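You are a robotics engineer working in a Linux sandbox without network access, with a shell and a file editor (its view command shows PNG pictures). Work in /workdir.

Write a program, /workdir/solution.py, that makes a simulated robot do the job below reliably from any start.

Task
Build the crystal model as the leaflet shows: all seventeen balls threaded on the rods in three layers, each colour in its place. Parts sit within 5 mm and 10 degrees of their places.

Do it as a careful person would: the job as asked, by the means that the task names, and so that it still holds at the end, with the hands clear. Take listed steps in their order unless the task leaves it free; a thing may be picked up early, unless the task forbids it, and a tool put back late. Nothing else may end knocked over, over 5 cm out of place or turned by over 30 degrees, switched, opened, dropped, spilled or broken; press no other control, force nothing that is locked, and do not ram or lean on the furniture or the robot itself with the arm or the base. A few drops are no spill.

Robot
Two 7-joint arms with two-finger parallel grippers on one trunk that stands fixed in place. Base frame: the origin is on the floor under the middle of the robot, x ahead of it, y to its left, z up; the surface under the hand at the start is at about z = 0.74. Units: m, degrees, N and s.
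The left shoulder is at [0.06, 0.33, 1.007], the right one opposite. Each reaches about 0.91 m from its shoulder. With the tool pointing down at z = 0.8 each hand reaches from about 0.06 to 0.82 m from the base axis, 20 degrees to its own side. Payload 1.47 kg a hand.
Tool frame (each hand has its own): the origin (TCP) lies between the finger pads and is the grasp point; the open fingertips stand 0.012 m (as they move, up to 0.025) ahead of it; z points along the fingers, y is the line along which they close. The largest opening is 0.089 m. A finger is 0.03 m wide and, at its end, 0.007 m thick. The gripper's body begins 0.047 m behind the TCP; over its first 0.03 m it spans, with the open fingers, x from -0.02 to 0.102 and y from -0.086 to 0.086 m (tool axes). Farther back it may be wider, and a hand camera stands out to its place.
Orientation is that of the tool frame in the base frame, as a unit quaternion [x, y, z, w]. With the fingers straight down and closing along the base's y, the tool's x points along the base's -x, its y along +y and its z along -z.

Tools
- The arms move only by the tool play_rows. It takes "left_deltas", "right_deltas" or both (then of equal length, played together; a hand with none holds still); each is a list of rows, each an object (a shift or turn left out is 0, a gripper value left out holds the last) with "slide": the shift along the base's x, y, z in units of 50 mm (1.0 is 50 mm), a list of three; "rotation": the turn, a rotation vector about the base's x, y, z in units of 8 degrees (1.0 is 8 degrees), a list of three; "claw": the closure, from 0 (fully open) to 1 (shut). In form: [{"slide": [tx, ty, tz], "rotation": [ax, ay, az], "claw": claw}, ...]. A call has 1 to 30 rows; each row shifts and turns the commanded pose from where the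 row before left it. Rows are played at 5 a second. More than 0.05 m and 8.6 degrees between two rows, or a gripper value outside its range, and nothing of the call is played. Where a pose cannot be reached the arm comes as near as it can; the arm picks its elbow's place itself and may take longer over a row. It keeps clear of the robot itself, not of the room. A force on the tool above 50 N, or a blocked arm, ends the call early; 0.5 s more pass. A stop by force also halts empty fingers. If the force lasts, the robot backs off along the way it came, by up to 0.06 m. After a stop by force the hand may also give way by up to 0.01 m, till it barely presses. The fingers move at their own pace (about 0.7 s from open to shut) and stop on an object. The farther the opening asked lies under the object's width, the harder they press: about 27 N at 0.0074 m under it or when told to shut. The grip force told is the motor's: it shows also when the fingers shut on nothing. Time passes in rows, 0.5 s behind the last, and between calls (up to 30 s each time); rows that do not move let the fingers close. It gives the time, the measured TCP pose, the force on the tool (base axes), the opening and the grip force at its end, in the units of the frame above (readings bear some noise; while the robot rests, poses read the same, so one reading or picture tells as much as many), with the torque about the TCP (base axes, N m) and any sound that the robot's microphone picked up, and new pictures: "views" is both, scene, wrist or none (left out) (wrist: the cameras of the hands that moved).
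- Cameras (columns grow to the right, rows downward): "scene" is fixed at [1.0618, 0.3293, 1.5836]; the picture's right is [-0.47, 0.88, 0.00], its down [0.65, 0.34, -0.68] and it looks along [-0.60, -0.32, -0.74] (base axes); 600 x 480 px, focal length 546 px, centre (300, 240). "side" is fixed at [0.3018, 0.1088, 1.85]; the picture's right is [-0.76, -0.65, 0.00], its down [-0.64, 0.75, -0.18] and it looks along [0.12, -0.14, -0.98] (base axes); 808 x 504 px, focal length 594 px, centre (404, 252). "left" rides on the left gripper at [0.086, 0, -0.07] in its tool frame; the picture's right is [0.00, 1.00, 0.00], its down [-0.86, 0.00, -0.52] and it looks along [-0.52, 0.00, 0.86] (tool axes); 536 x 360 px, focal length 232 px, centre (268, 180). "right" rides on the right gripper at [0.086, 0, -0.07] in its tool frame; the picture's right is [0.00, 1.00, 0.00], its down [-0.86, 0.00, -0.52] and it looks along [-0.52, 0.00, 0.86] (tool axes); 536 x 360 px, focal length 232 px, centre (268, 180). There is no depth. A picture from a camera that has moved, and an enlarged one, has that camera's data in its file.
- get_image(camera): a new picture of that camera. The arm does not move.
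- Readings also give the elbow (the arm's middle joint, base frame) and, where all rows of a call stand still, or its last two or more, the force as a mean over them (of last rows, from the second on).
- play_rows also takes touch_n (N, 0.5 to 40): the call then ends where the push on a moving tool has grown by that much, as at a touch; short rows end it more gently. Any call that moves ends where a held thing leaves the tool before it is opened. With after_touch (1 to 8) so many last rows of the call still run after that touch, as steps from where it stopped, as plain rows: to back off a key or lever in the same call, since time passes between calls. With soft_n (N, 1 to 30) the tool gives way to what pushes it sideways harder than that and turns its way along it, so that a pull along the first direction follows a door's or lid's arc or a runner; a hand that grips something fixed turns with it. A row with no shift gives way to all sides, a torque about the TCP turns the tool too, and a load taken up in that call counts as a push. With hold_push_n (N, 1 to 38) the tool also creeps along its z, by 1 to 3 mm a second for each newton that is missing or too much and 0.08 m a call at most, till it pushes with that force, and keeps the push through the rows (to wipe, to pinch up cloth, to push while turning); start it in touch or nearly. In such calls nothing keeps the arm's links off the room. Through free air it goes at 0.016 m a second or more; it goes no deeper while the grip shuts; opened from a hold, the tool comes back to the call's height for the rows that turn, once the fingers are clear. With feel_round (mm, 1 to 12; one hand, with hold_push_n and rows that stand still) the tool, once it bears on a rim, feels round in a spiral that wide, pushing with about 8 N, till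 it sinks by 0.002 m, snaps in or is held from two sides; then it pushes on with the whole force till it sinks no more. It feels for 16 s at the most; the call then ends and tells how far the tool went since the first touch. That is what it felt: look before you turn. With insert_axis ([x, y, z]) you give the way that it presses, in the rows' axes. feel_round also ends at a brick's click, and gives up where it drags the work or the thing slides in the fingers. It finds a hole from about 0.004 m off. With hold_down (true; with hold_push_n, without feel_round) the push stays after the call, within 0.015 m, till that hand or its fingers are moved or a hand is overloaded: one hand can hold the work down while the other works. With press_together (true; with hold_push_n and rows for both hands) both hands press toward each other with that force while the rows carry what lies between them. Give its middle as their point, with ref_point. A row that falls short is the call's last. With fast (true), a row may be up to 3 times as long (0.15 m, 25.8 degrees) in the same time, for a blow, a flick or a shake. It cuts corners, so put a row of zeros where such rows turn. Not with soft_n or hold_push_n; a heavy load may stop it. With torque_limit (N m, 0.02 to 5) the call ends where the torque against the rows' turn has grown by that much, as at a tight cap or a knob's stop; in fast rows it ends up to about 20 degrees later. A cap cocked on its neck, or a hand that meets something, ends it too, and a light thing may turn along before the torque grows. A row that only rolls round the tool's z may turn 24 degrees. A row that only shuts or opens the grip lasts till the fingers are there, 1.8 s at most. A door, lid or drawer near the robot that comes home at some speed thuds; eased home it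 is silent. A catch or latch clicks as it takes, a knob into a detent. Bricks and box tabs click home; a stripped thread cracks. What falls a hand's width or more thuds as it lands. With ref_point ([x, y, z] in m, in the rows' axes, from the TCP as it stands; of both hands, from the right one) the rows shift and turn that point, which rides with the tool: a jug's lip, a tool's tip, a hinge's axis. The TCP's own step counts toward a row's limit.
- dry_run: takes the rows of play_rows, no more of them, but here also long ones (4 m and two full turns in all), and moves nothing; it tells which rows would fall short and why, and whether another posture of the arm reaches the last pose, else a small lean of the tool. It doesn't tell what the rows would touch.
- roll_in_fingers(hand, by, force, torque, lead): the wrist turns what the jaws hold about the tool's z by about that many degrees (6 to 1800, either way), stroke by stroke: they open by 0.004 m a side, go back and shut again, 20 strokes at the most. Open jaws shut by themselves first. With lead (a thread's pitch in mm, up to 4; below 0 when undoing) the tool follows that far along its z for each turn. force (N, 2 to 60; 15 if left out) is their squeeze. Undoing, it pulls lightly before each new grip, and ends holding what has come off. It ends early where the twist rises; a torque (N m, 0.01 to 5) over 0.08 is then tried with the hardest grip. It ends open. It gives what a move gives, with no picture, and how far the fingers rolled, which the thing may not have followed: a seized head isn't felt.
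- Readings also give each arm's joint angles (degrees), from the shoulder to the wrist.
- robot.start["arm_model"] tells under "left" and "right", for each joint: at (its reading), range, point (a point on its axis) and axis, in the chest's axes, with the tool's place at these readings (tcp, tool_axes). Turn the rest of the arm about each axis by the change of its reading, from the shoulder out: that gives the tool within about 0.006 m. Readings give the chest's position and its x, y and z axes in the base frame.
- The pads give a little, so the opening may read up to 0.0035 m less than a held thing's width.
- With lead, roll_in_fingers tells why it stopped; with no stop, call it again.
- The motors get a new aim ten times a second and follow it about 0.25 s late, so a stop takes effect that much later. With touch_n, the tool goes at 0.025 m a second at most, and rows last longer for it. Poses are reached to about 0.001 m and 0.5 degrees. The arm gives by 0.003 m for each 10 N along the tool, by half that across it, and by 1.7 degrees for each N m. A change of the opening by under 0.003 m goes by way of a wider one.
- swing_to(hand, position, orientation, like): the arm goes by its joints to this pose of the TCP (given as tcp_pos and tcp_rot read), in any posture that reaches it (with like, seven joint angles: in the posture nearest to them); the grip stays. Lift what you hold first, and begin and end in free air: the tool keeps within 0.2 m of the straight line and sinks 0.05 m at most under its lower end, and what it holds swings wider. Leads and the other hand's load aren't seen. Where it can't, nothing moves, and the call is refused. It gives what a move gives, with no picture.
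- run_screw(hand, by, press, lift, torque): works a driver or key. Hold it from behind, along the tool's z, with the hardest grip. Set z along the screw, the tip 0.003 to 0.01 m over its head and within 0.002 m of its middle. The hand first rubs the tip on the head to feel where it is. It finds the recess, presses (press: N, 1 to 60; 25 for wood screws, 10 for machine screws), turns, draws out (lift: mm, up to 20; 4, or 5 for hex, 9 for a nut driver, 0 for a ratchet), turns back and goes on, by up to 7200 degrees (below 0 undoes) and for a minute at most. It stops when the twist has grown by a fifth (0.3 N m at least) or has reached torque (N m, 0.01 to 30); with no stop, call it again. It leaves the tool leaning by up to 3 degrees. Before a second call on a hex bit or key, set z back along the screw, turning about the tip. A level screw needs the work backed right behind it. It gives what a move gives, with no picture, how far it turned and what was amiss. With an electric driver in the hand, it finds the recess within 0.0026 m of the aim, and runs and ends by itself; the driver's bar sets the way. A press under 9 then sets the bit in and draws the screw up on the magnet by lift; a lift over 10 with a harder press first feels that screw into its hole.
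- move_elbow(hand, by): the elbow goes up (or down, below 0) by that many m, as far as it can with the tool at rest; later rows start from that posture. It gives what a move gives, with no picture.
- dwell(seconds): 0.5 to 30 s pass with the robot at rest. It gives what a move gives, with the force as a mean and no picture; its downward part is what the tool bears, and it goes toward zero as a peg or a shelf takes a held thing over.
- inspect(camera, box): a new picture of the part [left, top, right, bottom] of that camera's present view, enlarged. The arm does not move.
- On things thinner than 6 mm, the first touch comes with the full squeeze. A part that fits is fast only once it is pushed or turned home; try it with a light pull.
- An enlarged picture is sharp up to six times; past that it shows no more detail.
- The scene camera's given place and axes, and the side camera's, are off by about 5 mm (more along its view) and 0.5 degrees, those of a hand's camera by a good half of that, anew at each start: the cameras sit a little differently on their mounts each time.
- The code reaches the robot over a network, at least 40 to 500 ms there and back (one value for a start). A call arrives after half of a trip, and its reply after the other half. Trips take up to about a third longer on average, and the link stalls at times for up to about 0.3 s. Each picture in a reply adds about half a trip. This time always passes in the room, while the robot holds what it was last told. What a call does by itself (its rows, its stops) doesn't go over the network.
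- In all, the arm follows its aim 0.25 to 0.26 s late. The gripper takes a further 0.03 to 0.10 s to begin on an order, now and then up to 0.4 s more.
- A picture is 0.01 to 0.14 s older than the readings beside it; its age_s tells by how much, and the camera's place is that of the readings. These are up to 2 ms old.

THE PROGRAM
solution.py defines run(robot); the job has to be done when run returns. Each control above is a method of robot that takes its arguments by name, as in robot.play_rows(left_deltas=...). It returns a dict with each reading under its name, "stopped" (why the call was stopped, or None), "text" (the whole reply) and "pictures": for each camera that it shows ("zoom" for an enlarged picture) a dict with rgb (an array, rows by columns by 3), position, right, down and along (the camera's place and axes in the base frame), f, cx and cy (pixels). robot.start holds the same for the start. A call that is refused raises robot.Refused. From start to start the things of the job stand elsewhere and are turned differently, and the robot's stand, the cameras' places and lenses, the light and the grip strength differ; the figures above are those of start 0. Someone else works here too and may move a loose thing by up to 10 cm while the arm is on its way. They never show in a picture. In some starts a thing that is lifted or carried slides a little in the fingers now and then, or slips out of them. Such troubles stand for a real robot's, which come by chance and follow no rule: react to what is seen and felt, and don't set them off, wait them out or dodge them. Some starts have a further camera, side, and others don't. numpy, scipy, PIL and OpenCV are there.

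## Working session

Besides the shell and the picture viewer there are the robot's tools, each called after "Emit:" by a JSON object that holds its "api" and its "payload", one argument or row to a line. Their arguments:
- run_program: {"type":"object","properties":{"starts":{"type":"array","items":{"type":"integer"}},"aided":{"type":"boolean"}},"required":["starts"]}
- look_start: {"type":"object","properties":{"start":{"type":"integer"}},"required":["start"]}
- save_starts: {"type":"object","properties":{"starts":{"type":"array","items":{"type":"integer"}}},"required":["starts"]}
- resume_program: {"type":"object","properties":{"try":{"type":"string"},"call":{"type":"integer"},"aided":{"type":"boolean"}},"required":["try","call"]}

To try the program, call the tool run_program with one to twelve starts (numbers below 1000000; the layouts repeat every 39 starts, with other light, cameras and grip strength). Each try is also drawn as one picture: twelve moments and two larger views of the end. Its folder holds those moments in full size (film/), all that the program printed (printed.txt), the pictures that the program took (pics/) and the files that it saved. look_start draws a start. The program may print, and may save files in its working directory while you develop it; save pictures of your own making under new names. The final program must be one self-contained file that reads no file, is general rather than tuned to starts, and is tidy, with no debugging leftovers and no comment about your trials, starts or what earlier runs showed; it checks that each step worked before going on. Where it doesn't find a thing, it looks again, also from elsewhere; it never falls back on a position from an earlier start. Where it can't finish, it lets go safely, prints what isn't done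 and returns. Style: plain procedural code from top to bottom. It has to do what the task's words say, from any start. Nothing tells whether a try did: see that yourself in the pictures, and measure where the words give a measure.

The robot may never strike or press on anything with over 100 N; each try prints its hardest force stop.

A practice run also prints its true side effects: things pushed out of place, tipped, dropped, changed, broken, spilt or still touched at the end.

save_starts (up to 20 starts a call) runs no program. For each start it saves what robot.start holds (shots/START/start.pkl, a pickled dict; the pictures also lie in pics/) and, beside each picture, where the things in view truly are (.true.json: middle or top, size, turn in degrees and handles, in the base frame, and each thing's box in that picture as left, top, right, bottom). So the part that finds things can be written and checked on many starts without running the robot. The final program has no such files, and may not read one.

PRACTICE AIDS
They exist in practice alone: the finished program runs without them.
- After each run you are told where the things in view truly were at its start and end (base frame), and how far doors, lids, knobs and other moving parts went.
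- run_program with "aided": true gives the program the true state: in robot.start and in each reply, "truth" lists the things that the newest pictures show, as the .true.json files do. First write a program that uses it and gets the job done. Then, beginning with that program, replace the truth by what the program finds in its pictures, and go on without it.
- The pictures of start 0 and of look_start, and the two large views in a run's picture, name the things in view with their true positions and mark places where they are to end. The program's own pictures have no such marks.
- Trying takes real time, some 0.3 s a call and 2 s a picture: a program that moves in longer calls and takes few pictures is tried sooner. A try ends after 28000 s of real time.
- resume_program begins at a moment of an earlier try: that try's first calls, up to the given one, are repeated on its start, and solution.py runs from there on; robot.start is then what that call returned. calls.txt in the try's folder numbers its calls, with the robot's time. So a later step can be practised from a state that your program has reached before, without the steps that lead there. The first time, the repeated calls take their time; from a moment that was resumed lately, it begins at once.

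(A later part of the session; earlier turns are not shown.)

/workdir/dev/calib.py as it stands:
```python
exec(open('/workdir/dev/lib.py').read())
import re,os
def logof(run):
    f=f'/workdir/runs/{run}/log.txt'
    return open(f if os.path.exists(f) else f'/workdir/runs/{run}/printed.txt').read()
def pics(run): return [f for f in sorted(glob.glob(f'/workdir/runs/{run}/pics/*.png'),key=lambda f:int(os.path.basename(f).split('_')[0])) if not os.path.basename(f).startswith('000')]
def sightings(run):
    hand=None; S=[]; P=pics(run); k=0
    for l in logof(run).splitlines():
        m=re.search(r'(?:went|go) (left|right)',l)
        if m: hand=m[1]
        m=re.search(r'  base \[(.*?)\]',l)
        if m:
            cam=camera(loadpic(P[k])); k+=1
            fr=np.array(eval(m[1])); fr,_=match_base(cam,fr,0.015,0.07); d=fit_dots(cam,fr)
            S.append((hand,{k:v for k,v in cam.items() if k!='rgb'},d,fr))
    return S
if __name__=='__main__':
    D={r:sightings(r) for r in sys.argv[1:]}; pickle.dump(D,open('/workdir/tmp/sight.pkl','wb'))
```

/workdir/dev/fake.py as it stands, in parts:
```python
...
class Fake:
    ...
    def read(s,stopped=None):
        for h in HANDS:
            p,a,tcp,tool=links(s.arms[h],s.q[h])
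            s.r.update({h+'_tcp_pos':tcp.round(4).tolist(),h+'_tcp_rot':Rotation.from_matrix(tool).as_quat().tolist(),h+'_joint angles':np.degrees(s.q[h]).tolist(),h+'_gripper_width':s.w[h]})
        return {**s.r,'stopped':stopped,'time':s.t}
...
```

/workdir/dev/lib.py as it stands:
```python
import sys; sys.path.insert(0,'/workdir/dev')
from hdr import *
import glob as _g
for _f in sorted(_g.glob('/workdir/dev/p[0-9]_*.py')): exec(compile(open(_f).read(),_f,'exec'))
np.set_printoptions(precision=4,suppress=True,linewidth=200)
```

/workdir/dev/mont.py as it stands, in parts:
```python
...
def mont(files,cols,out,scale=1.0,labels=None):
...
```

View /workdir/tmp/last.png

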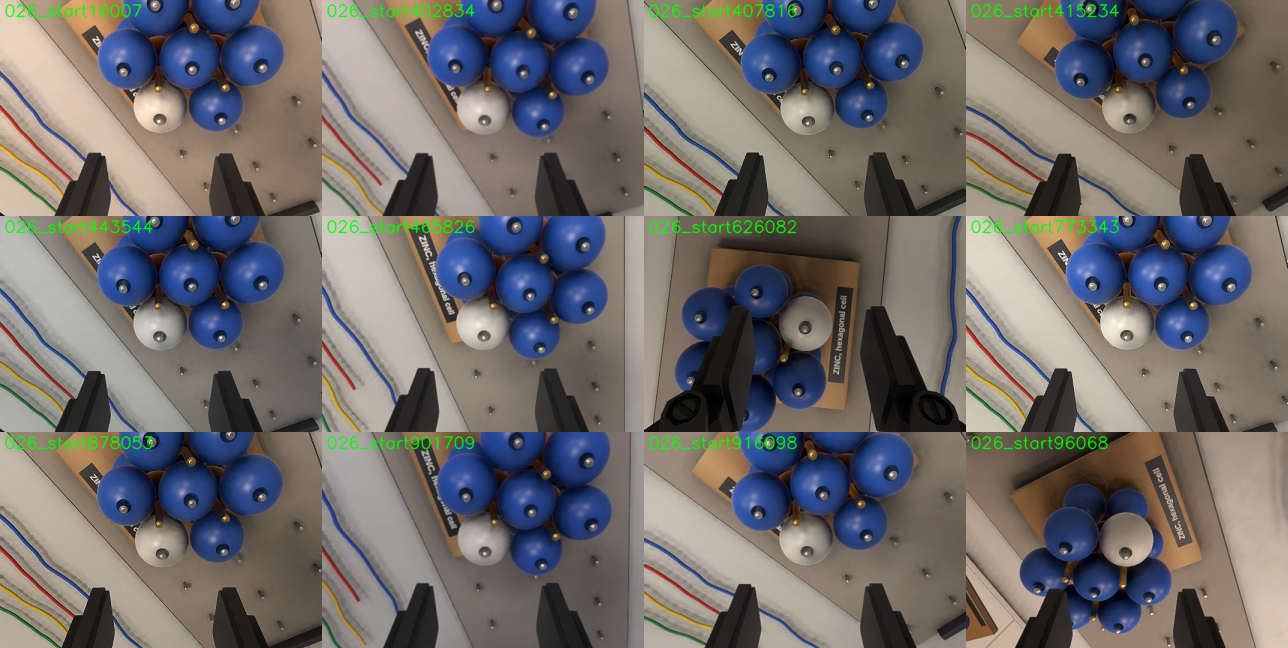

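```bash
cd /workdir; sed -n 1060,1430p solution.py; for r in 402834 407816; do ls runs/026_start$r; done; ls runs/026_start402834/pics | sort -n | sed -n 1,70p | tr '\n' ' '
```

```text
            continue
        frame[:2] -= job.arms[hand].bias[:2]
        slid = np.linalg.norm(from_frame(frame, BLUE_RODS) - from_frame(job.base, BLUE_RODS), axis=1).max()
        if slid > ROD_RADIUS:
            job.base = frame
            for arm in job.arms.values():
                arm.aim_trim, arm.grip_trim = np.zeros(3), np.zeros(3)
        if slid < 0.01:
            return


def look_for_dropped(job, hand):
    """Lets a ball that got away roll to rest, and looks where it is now, and where those are that it may have hit."""
    rise(job, hand, HOVER)
    job.reading = job.robot.dwell(seconds=5)
    for name in (*job.fixed_cameras, hand):
        note_balls(job, take_picture(job, name))


def failures_at(job, ball):
    """The hands that have failed to take a ball at this one's place."""
    return [hand for hand, place in job.failures if np.linalg.norm(place - ball.middle) < 0.025]


def search(job, colour):
    """Looks over the bench till a loose ball of this colour shows: from afar, then closer by and from other sides."""
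    for name in job.fixed_cameras:
        note_balls(job, take_picture(job, name))
    for distance, turn, rows, columns in ((0.33, None, (-0.17, 0.1), (-0.4, -0.14, 0.14, 0.4)),
                                          (0.25, 0.0, (-0.3, -0.05, 0.16), steps(0.44, 0.22))):
        for x, y in sorted(grid(rows, columns).tolist(), key=lambda place: place[1]):
            if any(ball.colour == colour and not failures_at(job, ball) for ball in job.balls):
                return
            place = from_frame(job.kit, [x, y, TABLE_LEVEL])
            hand = go_to_view(job, HANDS, place, distance, turn=turn)
            if hand:
                note_balls(job, take_picture(job, hand), place, 0.35)
    if not any(ball.colour == colour for ball in job.balls):
        raise Stuck(f"no loose {colour} ball is to be seen")


# ---------------------------------------------------------------- planning

def grip_offsets(pitches, depths):
    """Where a ball's middle is to lie in the tool frame: near the fingertips, and toward their lower corners."""
    return np.column_stack([np.clip(-0.011 * pitches, -0.006, 0.006), 0 * pitches, FINGERTIP - depths])


def upright_attitudes(yaws, bore):
    """For each yaw, the lean that stands a bore of the tool frame upright."""
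    tipped = rotation(np.column_stack([np.zeros((len(yaws), 5)), yaws])).apply(bore)
    leans = np.cross(tipped, UP) / np.sinc(np.arccos(tipped[:, 2:].clip(-1, 1)) / np.pi)
    return np.column_stack([leans[:, :2], yaws])


def thread_options(job, hand, rod, offset, bore, yaws=None):
    """Poses that hold a ball upright on a rod's tip, how far the fingers let it sink from each, and their costs."""
    arm = job.arms[hand]
    error = arm.bias + arm.aim_trim
    place = from_frame(job.base, rod) + error + (ROD_LENGTH + HALF_BORE) * UP
    poses = poses_holding(upright_attitudes(yaws_at(arm, place) if yaws is None else yaws, bore), offset, place)
    gaps = clearance(job, shifted(poses, -error), hand_spheres(2 * RADIUS, LET_GO), [])
    insertions = np.minimum(gaps - 0.001, FULL_INSERTION)
    costs = strain(job, hand, shifted(poses, OVER_ROD * UP)) + 80 * np.maximum(0.009 - insertions, 0)
    return poses, insertions, np.where((insertions > LEAST_INSERTION) & (-bore[2] > 0.75), costs, np.inf)


def thread_costs(job, rod):
    """For each hand, what it costs to thread a ball that is held at each pitch and depth."""
    tables = {}
    for hand in HANDS:
        tables[hand] = np.full((len(GRIP_PITCHES), len(GRIP_DEPTHS)), np.inf)
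        for row, column in np.ndindex(tables[hand].shape):
            pitch = GRIP_PITCHES[row]
            if -0.3 < pitch < 0.6:
                offset = grip_offsets(np.array([pitch]), GRIP_DEPTHS[column])[0]
                bore = np.array([np.sin(pitch), 0, -np.cos(pitch)])
                _, insertions, costs = thread_options(job, hand, rod, offset, bore)
                tables[hand][row, column] = np.where(insertions > LEAST_INSERTION + 0.001, costs, np.inf).min()
        tables[hand] -= 0.5 * job.arms[hand].parked
    return tables


def grasp_options(job, hand, ball, table):
    """Poses in which a hand can take a ball, the ball's middle in the tool frame at each, and their costs.

    The table tells what threading then costs; a ball that is held unfit for that has to be put down once more.
    """
    arm, way = job.arms[hand], way_out(job, ball.middle)
    yaws, pitches, column = grid(yaws_at(arm, ball.middle), GRIP_PITCHES, range(len(GRIP_DEPTHS))).T
    column = column.astype(int)
    depths = np.take(GRIP_DEPTHS, column)
    offsets = grip_offsets(pitches, depths)
    poses = poses_holding(pitched(yaws, pitches), offsets, ball.middle)
    costs = strain(job, hand, shifted(poses, way))
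    costs += 0.7 * np.abs(pitches) + 2 * (pitches > 0.8) + 50 * (max(GRIP_DEPTHS) - depths)
    if ball.bore is None:
        sights = unit(rotation(poses).apply(arm.cam["eye"] - offsets) + way)
        costs += 3 + sum(8 * np.maximum(sights @ blind - 0.7, 0) for blind in ball.blind)
    else:
        bores = rotation(poses).inv().apply(ball.bore)
        bores *= -np.sign(bores[:, 2:])
        pitch, roll = np.arctan2(bores[:, 0], -bores[:, 2]), np.abs(np.arcsin(bores[:, 1]))
        direct = table[np.abs(pitch[:, None] - GRIP_PITCHES).argmin(1), column] + np.where(roll < 0.2, 3 * roll, np.inf)
        left_over = np.hypot(np.maximum(np.abs(pitch - 0.1) - 0.6, 0), np.maximum(roll - 0.1, 0))
        costs += np.minimum(direct, 2.5 + 3 * left_over)
    near = np.isfinite(costs)
    if near.any():
        others = [other for other in job.balls if other is not ball]
        gaps = clearance(job, poses[near], hand_spheres(AROUND_BALL, 2 * RADIUS), others, hollow=way[:2].any())
        costs[near] += np.where(gaps > -0.004, 3 * np.maximum(1 - gaps / 0.005, 0) ** 2 + 8 * (gaps < 0), np.inf)
    failed = failures_at(job, ball)
    return poses, offsets, costs + 0.5 * len(failed) + failed.count(hand) + 2 * max(0.6 - ball.sure, 0)


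def choose_ball(job, balls, tables):
    """The ball that is easiest to take, the hand for it, and what that costs."""
    def nearness(ball):
        return min(np.linalg.norm(ball.middle - pose_of(job, hand)[:3]) + job.arms[hand].parked for hand in HANDS)

    best = None, None, np.inf
    for ball in sorted(balls, key=nearness):
        for hand in HANDS:
            cost = grasp_options(job, hand, ball, tables[hand])[2].min()
            if cost < best[2]:
                best = ball, hand, cost
        if best[2] < 0.9:
            break
    return best


def free_places(job, hand):
    """Flat places on and before the tray where a hand may put a ball down for the arm nearest the rods, best first."""
    on_tray = grid([-0.0375, 0.0375], [-0.24, -0.17, 0.17, 0.24], [0])
    places = at_rest(job, from_frame(job.kit, np.vstack([on_tray, grid([-0.17, -0.22], steps(0.35, 0.05), [0])])))
    room = np.where(on_base(job, places), 0, 0.12)
    for ball in job.balls:
        room = np.minimum(room, np.linalg.norm(places - ball.middle, axis=1))
    reach = {name: np.linalg.norm(places[:, :2] - arm.points[0, :2], axis=1) for name, arm in job.arms.items()}
    nearest = min(HANDS, key=lambda name: np.linalg.norm(job.arms[name].points[0, :2] - job.kit[:2]))
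    costs = (2 * np.abs(reach[nearest] - 0.48) + 4 * np.maximum(reach[hand] - 0.58, 0) - 12 * room
             + 0.5 * np.linalg.norm(places - pose_of(job, hand)[:3], axis=1))
    return [places[index] for index in np.argsort(costs) if room[index] > 0.06]


# ---------------------------------------------------------------- handling

def pick_up(job, hand, ball, table):
    """Looks at a ball closely, takes it and lifts it. Gives how it lies in the hand, or None if it wasn't taken."""
    make_room_for(job, hand)
    for looks in range(5):
        poses, offsets, costs = grasp_options(job, hand, ball, table)
        now, way = pose_of(job, hand), way_out(job, ball.middle)
        same = (np.linalg.norm(poses[:, 3:] - now[3:], axis=1) < 0.1) & (looks > 0)
        move = plan_move(job, hand, shifted(poses, way), costs - 0.4 * looks ** 2 * same, AROUND_BALL, onward=-way)
        if move is None:
            park(job, hand)
            return None
        best, grasp, hover = move.index, poses[move.index], move.path[-1]
        off = np.linalg.norm(hover[:2] - now[:2]) if same[best] else np.inf
        if (off > 0.005 or move.swing) and not make_move(job, hand, move):
            return None
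        if off < 0.03:
            break
        if not look_at_ball(job, hand, ball):
            return None
    else:
        return None
    if not (glide(job, hand, shifted(grasp, 0.2 * way), 0.025, touch_n=5) and glide(job, hand, grasp, 0.02, touch_n=5)):
        glide(job, hand, hover)
        return None
    settle(job, hand, grasp, 0.0008)
    set_fingers(job, hand, SQUEEZE)
    if not HOLDING < opening(job, hand) < 2 * RADIUS + 0.003:
        set_fingers(job, hand, AROUND_BALL)
        glide(job, hand, hover)
        return None
    job.balls.remove(ball)
    glide(job, hand, hover)
    held = look_in_hand(job, hand, offsets[best])
    if held:
        held.foreseen_bore = None if ball.bore is None else rotation(grasp).inv().apply(ball.bore)
    return held


def put_down(job, hand, held):
    """Sets the held ball down on a free place, with its bore as nearly upright as the hand can lean."""
    arm = job.arms[hand]
    bore = held.foreseen_bore if held.bore is None else held.bore
    for place in free_places(job, hand)[:6]:
        upright = upright_attitudes(yaws_at(arm, place), -UP if bore is None else -np.sign(bore[2]) * bore)
        tilt = np.linalg.norm(upright[0, :2])
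        leans = np.unique(np.minimum(tilt, np.radians([0, 10, 20, 28, 35, 45])))
        attitudes = np.vstack([upright * [lean / (tilt + 1e-9), lean / (tilt + 1e-9), 1] for lean in leans])
        poses = poses_holding(attitudes, held.offset, place)
        costs = strain(job, hand, shifted(poses, HOVER * UP)) + 5 * (tilt - np.linalg.norm(poses[:, 3:5], axis=1))
        costs[clearance(job, poses, hand_spheres(2 * RADIUS, LET_GO), job.balls) < 0.0015] = np.inf
        best = go_to_best(job, hand, shifted(poses, HOVER * UP), costs, load=held.offset, onward=-HOVER * UP)
        free = best is not None and glide(job, hand, shifted(poses[best], 0.008 * UP), 0.025, touch_n=5)
        if opening(job, hand) < HOLDING:
            return
        if best is None:
            continue
        if not free:
            # Something unseen lies there, so the place counts as taken.
            job.balls.append(Ball(place, None))
            glide(job, hand, shifted(poses[best], HOVER * UP))
            held.offset = (look_in_hand(job, hand, held.offset) or held).offset
            continue
        glide(job, hand, shifted(poses[best], -0.004 * UP), 0.006, touch_n=3)
        pose = pose_of(job, hand)
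        set_fingers(job, hand, LET_GO)
        rise(job, hand, HOVER)
        job.balls.append(Ball(pose[:3] + rotation(pose).apply(held.offset), held.colour, sure=1.0,
                              bore=None if bore is None else rotation(pose).apply(bore)))
        return
    raise Stuck("there is no free place to put a ball down")


def thread(job, hand, rod, held):
    """Carries the held ball over a rod and lets it go once the rod is well in its bore. False if it wasn't.

    A ball that meets the rod's tip is tried again a little aside. Where it went on trims the hand's aim for the next.
    """
    poses, _, costs = thread_options(job, hand, rod, held.offset, held.bore)
    best = go_to_best(job, hand, shifted(poses, OVER_ROD * UP), costs, load=held.offset, onward=-2 * OVER_ROD * UP)
    if best is None:
        return False
    yaw = poses[best, 5:]
    near, far = 0.0015 * circle(5)[[0, 2, 4, 1, 3]], 0.0028 * circle(7)[[0, 3, 6, 2, 5, 1, 4]]
    for shift in [(0, 0), (0, 0), *near, *far]:
        seen = look_in_hand(job, hand, held.offset)
        if seen is None:
            return False
        held.offset, held.bore = seen.offset, seen.bore
        if held.bore is None:
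            return False
        (aim,), (insertion,), (cost,) = thread_options(job, hand, rod, held.offset, held.bore, yaw)
        if np.isinf(cost):
            return False
        tip = shifted(aim, [*shift, 0])
        if np.linalg.norm((pose_of(job, hand) - tip) * [1, 1, 0, 0.1, 0.1, 0]) > 0.005:
            glide(job, hand, shifted(tip, OVER_ROD * UP))
        if glide(job, hand, shifted(tip, 0.003 * UP), 0.02, touch_n=5):
            settle(job, hand, shifted(tip, 0.002 * UP), 0.0006)
            glide(job, hand, shifted(tip, -insertion * UP), 0.01, touch_n=6)
            off = (pose_of(job, hand) - aim)[:3]
            if off[2] < -0.004 and opening(job, hand) > HOLDING:
                job.arms[hand].aim_trim += 0.3 * off * [1, 1, 0]
                job.arms[hand].grip_trim += 0.3 * rotation(aim).inv().apply(off * [1, 1, 0])
                set_fingers(job, hand, LET_GO)
                rise(job, hand, HOVER)
                return True
        rise(job, hand, tip[2] + OVER_ROD - pose_of(job, hand)[2], speed=0.05)
        job.base_in_doubt |= any(shift)
    return False


def next_ball(job, colour, tables):
    """The ball of this colour to go for, or one that is in its way, and the hand for it; None if none can be had."""
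    wanted = [ball for ball in job.balls if ball.colour == colour]
    # A ball that has strayed onto the base comes first, before the model grows into the way.
    strays = [ball for ball in wanted if on_base(job, ball.middle) and not failures_at(job, ball)]
    choice = choose_ball(job, strays, tables)
    if choice[0] is not None:
        return choice[:2]
    choice = choose_ball(job, wanted, tables)
    if choice[2] > 8:
        in_the_way = [other for other in job.balls if other.colour != colour
                      and any(np.linalg.norm(other.middle - ball.middle) < 0.065 for ball in wanted)]
        choice = min(choice, choose_ball(job, in_the_way, tables), key=lambda option: option[2])
    return choice[:2]


def place_ball(job, step):
    """One attempt at a step: fetches a ball of its colour and threads it, or gets it ready. True if it sits."""
    rod, colour, _ = step
    if job.base_in_doubt:
        follow_base(job)
    if not any(ball.colour == colour for ball in job.balls):
        search(job, colour)
    tables = thread_costs(job, rod)
    ball, hand = next_ball(job, colour, tables)
    if ball is None:
        job.failures += [(None, other.middle) for other in job.balls if other.colour == colour]
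        job.balls = [other for other in job.balls if other.colour != colour]
        return False
    held = pick_up(job, hand, ball, tables[hand])
    job.base_in_doubt = on_base(job, ball.middle)
    fit = held is not None and held.colour == colour and held.bore is not None and not job.base_in_doubt
    if held is None:
        job.failures.append((hand, ball.middle))
    elif fit and thread(job, hand, rod, held):
        if is_seated(job, hand, step):
            return True
        job.misses += 1
        job.base_in_doubt = True
        look_for_dropped(job, hand)
        return False
    elif opening(job, hand) > HOLDING:
        put_down(job, hand, held)
    if opening(job, hand) < HOLDING:
        # A ball that slips out right over its rod may thread itself.
        over_rod = np.linalg.norm((pose_of(job, hand)[:3] - seat_of(job, step))[:2]) < 0.04
        look_for_dropped(job, hand)
        return fit and over_rod and is_seated(job, hand, step)
    return False


# ---------------------------------------------------------------- the job

def find_kit(job):
    """Finds the rods and the leaflet, first roughly and then exactly, and notes the balls that show meanwhile."""
    cams = [camera(picture) for picture in job.robot.start["pictures"].values()]
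    for spread in (1, 0.8, 0.6):
        job.kit = job.base = np.append(spot_base(cams), 0)
        # Till it is known exactly, the leaflet is given a wide berth.
        job.leaflet = match_leaflet(cams, job.kit)[0] - [0.03, 0, 0, 0]
        if survey_kit(job, spread) and survey_leaflet(job):
            for name in job.fixed_cameras:
                note_balls(job, take_picture(job, name))
            return
        cams = []
        for hand, side in HANDS.items():
            job.arms[hand].mount = np.zeros(6)
            ahead = np.array([0.55, 0.1 * side, TABLE_HEIGHT])
            if go_to_view(job, [hand], ahead, 0.45):
                cams.append(take_picture(job, hand))
        cams += [take_picture(job, name) for name in job.fixed_cameras]
    raise Stuck("the rods and the leaflet were not found")


def build_model(job):
    """Takes the leaflet's steps in their order; a step counts once its ball has been seen in its seat."""
    find_kit(job)
    for step in STEPS:
        job.attempt = job.misses = 0
        while not place_ball(job, step):
            job.attempt += 1
            if job.attempt == ATTEMPTS or job.misses == MISSES:
                raise Stuck(f"the next {step[1]} ball could not be threaded")
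        job.built.append(step)


def clear_hand(job, hand):
    """Takes a hand aside. A ball that it still holds is lowered till it rests, and let go."""
    if not park(job, hand):
        rise(job, hand, HOVER)
    if HOLDING < opening(job, hand) < 2 * RADIUS + 0.003:
        rise(job, hand, TABLE_HEIGHT - pose_of(job, hand)[2], speed=0.02, touch_n=4)
        set_fingers(job, hand, LET_GO)
        rise(job, hand, HOVER)


def run(robot):
    """Builds the model and takes the hands aside; tells what is left undone, if anything."""
    start = robot.start
    job = SimpleNamespace(robot=robot, reading=start, arms={hand: describe_arm(start, hand) for hand in HANDS},
                          fixed_cameras=[name for name in start["pictures"] if name not in HANDS],
                          kit=None, base=None, base_in_doubt=False, leaflet=None,
                          balls=[], built=[], failures=[], attempt=0, misses=0)
    try:
        build_model(job)
        print(f"All {len(STEPS)} balls were seen in their places.")
    except (Stuck, robot.Refused) as trouble:
        print(f"Not done: {len(STEPS) - len(job.built)} of the {len(STEPS)} balls are not in place ({trouble}).")
    for hand in sorted(HANDS, key=lambda name: not job.arms[name].parked):
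        try:
            clear_hand(job, hand)
        except robot.Refused as trouble:
            print(f"Not done: the {hand} hand is not clear ({trouble}).")
calls.txt
film
film.png
pics
printed.txt
solution.py
calls.txt
film
film.png
pics
printed.txt
solution.py
000_left.json 000_left.png 000_right.json 000_right.png 000_scene.json 000_scene.png 000_side.json 000_side.png 004_zoom.json 004_zoom.png 006_zoom.json 006_zoom.png 009_zoom.json 009_zoom.png 011_zoom.json 011_zoom.png 014_zoom.json 014_zoom.png 016_zoom.json 016_zoom.png 024_zoom.json 024_zoom.png 027_zoom.json 027_zoom.png 029_zoom.json 029_zoom.png 032_zoom.json 032_zoom.png 035_zoom.json 035_zoom.png 039_zoom.json 039_zoom.png 042_right.json 042_right.png 043_scene.json 043_scene.png 044_side.json 044_side.png 046_right.json 046_right.png 047_zoom.json 047_zoom.png 053_zoom.json 053_zoom.png 065_right.json 065_right.png 066_zoom.json 066_zoom.png 072_zoom.json 072_zoom.png 075_zoom.json 075_zoom.png 081_zoom.json 081_zoom.png 083_right.json 083_right.png 084_zoom.json 084_zoom.png 091_zoom.json 091_zoom.png 094_zoom.json 094_zoom.png 100_zoom.json 100_zoom.png 102_right.json 102_right.png 103_zoom.json 103_zoom.png 109_zoom.json 109_zoom.png 
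```

```bash
cd /workdir; cat > tmp/m2.py <<'E'
exec(open('/workdir/dev/calib.py').read().split("if __name__")[0])
F=[];L=[]
for d in sorted(glob.glob('/workdir/runs/02[236]_*')):
    r=os.path.basename(d)
    lines=open(d+'/calls.txt').read().splitlines()
    for i,l in enumerate(lines):
        if 'dwell' in l:
            n=int(l.split()[0].split('-')[0])
            print(r,n,[x.split()[-1] for x in lines[i-7:i]])
            P=pics(r); num=lambda f:int(os.path.basename(f).split('_')[0])
            before=[f for f in P if num(f)<n][-1]
            after=[f for f in P if num(f)>n and ('left' in os.path.basename(f) or 'right' in os.path.basename(f))][0]
            F+=[before,after]; L+=[r[9:]+' '+os.path.basename(before)[:3]+' before',r[9:]+' '+os.path.basename(after)[:3]+' after']
mont(F,6,'/workdir/tmp/slips.png',0.5,L)
E
python3 tmp/m2.py
```

```text
022_start243849 49 ['play_rows', 'play_rows', 'play_rows', 'inspect', 'play_rows', 'play_rows', 'play_rows']
022_start243849 270 ['play_rows', 'play_rows', 'play_rows', 'play_rows', 'inspect', 'play_rows', 'play_rows']
022_start265882 250 ['play_rows', 'play_rows', 'play_rows', 'play_rows', 'inspect', 'play_rows', 'play_rows']
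023_start223787 143 ['play_rows', 'play_rows', 'play_rows', 'play_rows', 'inspect', 'play_rows', 'play_rows']
023_start223787 279 ['play_rows', 'play_rows', 'play_rows', 'inspect', 'play_rows', 'play_rows', 'play_rows']
023_start541930 217 ['get_image', 'inspect', 'play_rows', 'play_rows', 'play_rows', 'play_rows', 'play_rows']
023_start760764 190 ['get_image', 'inspect', 'play_rows', 'play_rows', 'play_rows', 'play_rows', 'play_rows']
023_start760764 277 ['play_rows', 'play_rows', 'play_rows', 'play_rows', 'inspect', 'play_rows', 'play_rows']
023_start782436 345 ['inspect', 'play_rows', 'play_rows', 'play_rows', 'play_rows', 'play_rows', 'play_rows']
023_start94932 141 ['play_rows', 'play_rows', 'play_rows', 'play_rows', 'inspect', 'play_rows', 'play_rows']
026_start402834 147 ['play_rows', 'play_rows', 'play_rows', 'play_rows', 'inspect', 'play_rows', 'play_rows']
026_start407816 241 ['play_rows', 'play_rows', 'play_rows', 'play_rows', 'inspect', 'play_rows', 'play_rows']
```

View /workdir/tmp/slips.png

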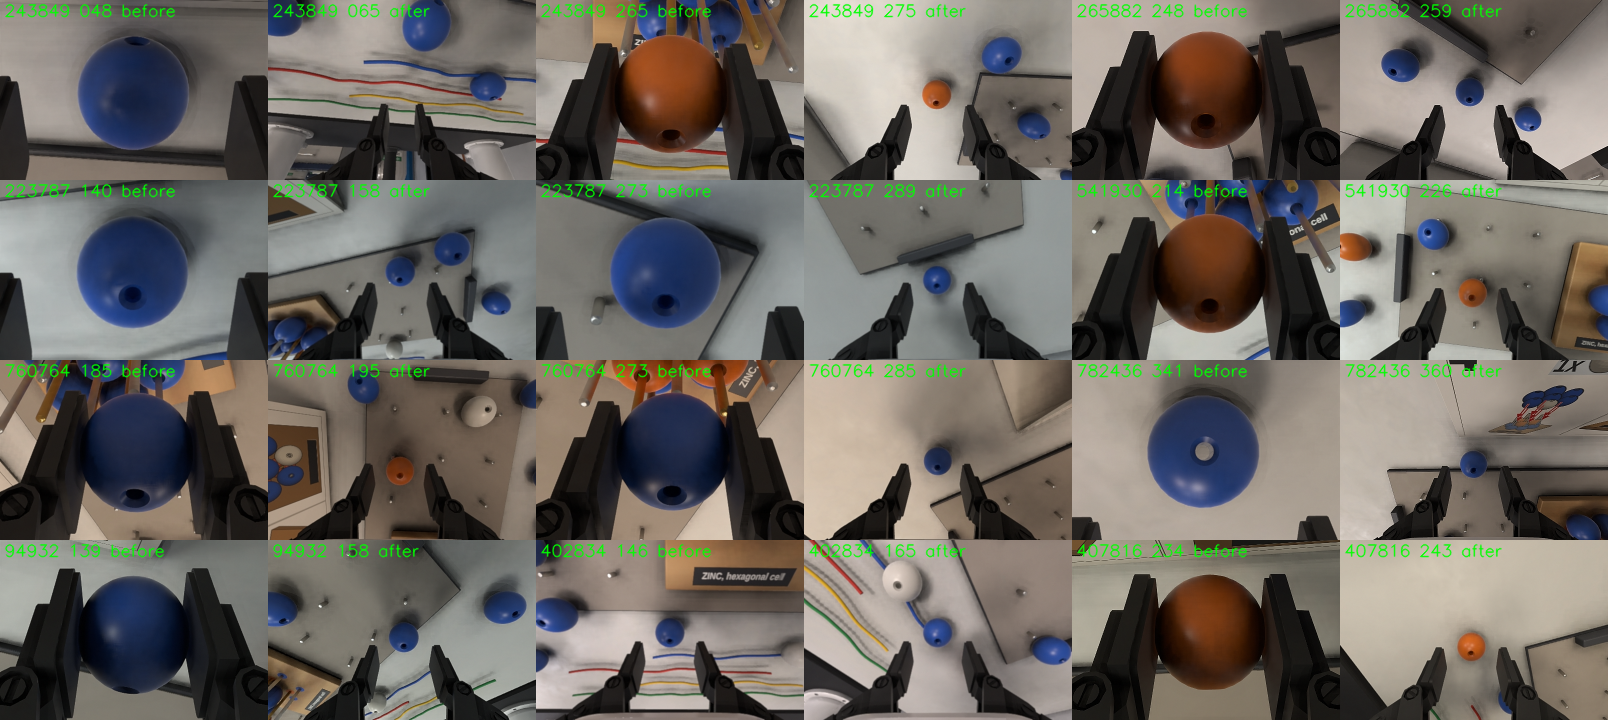

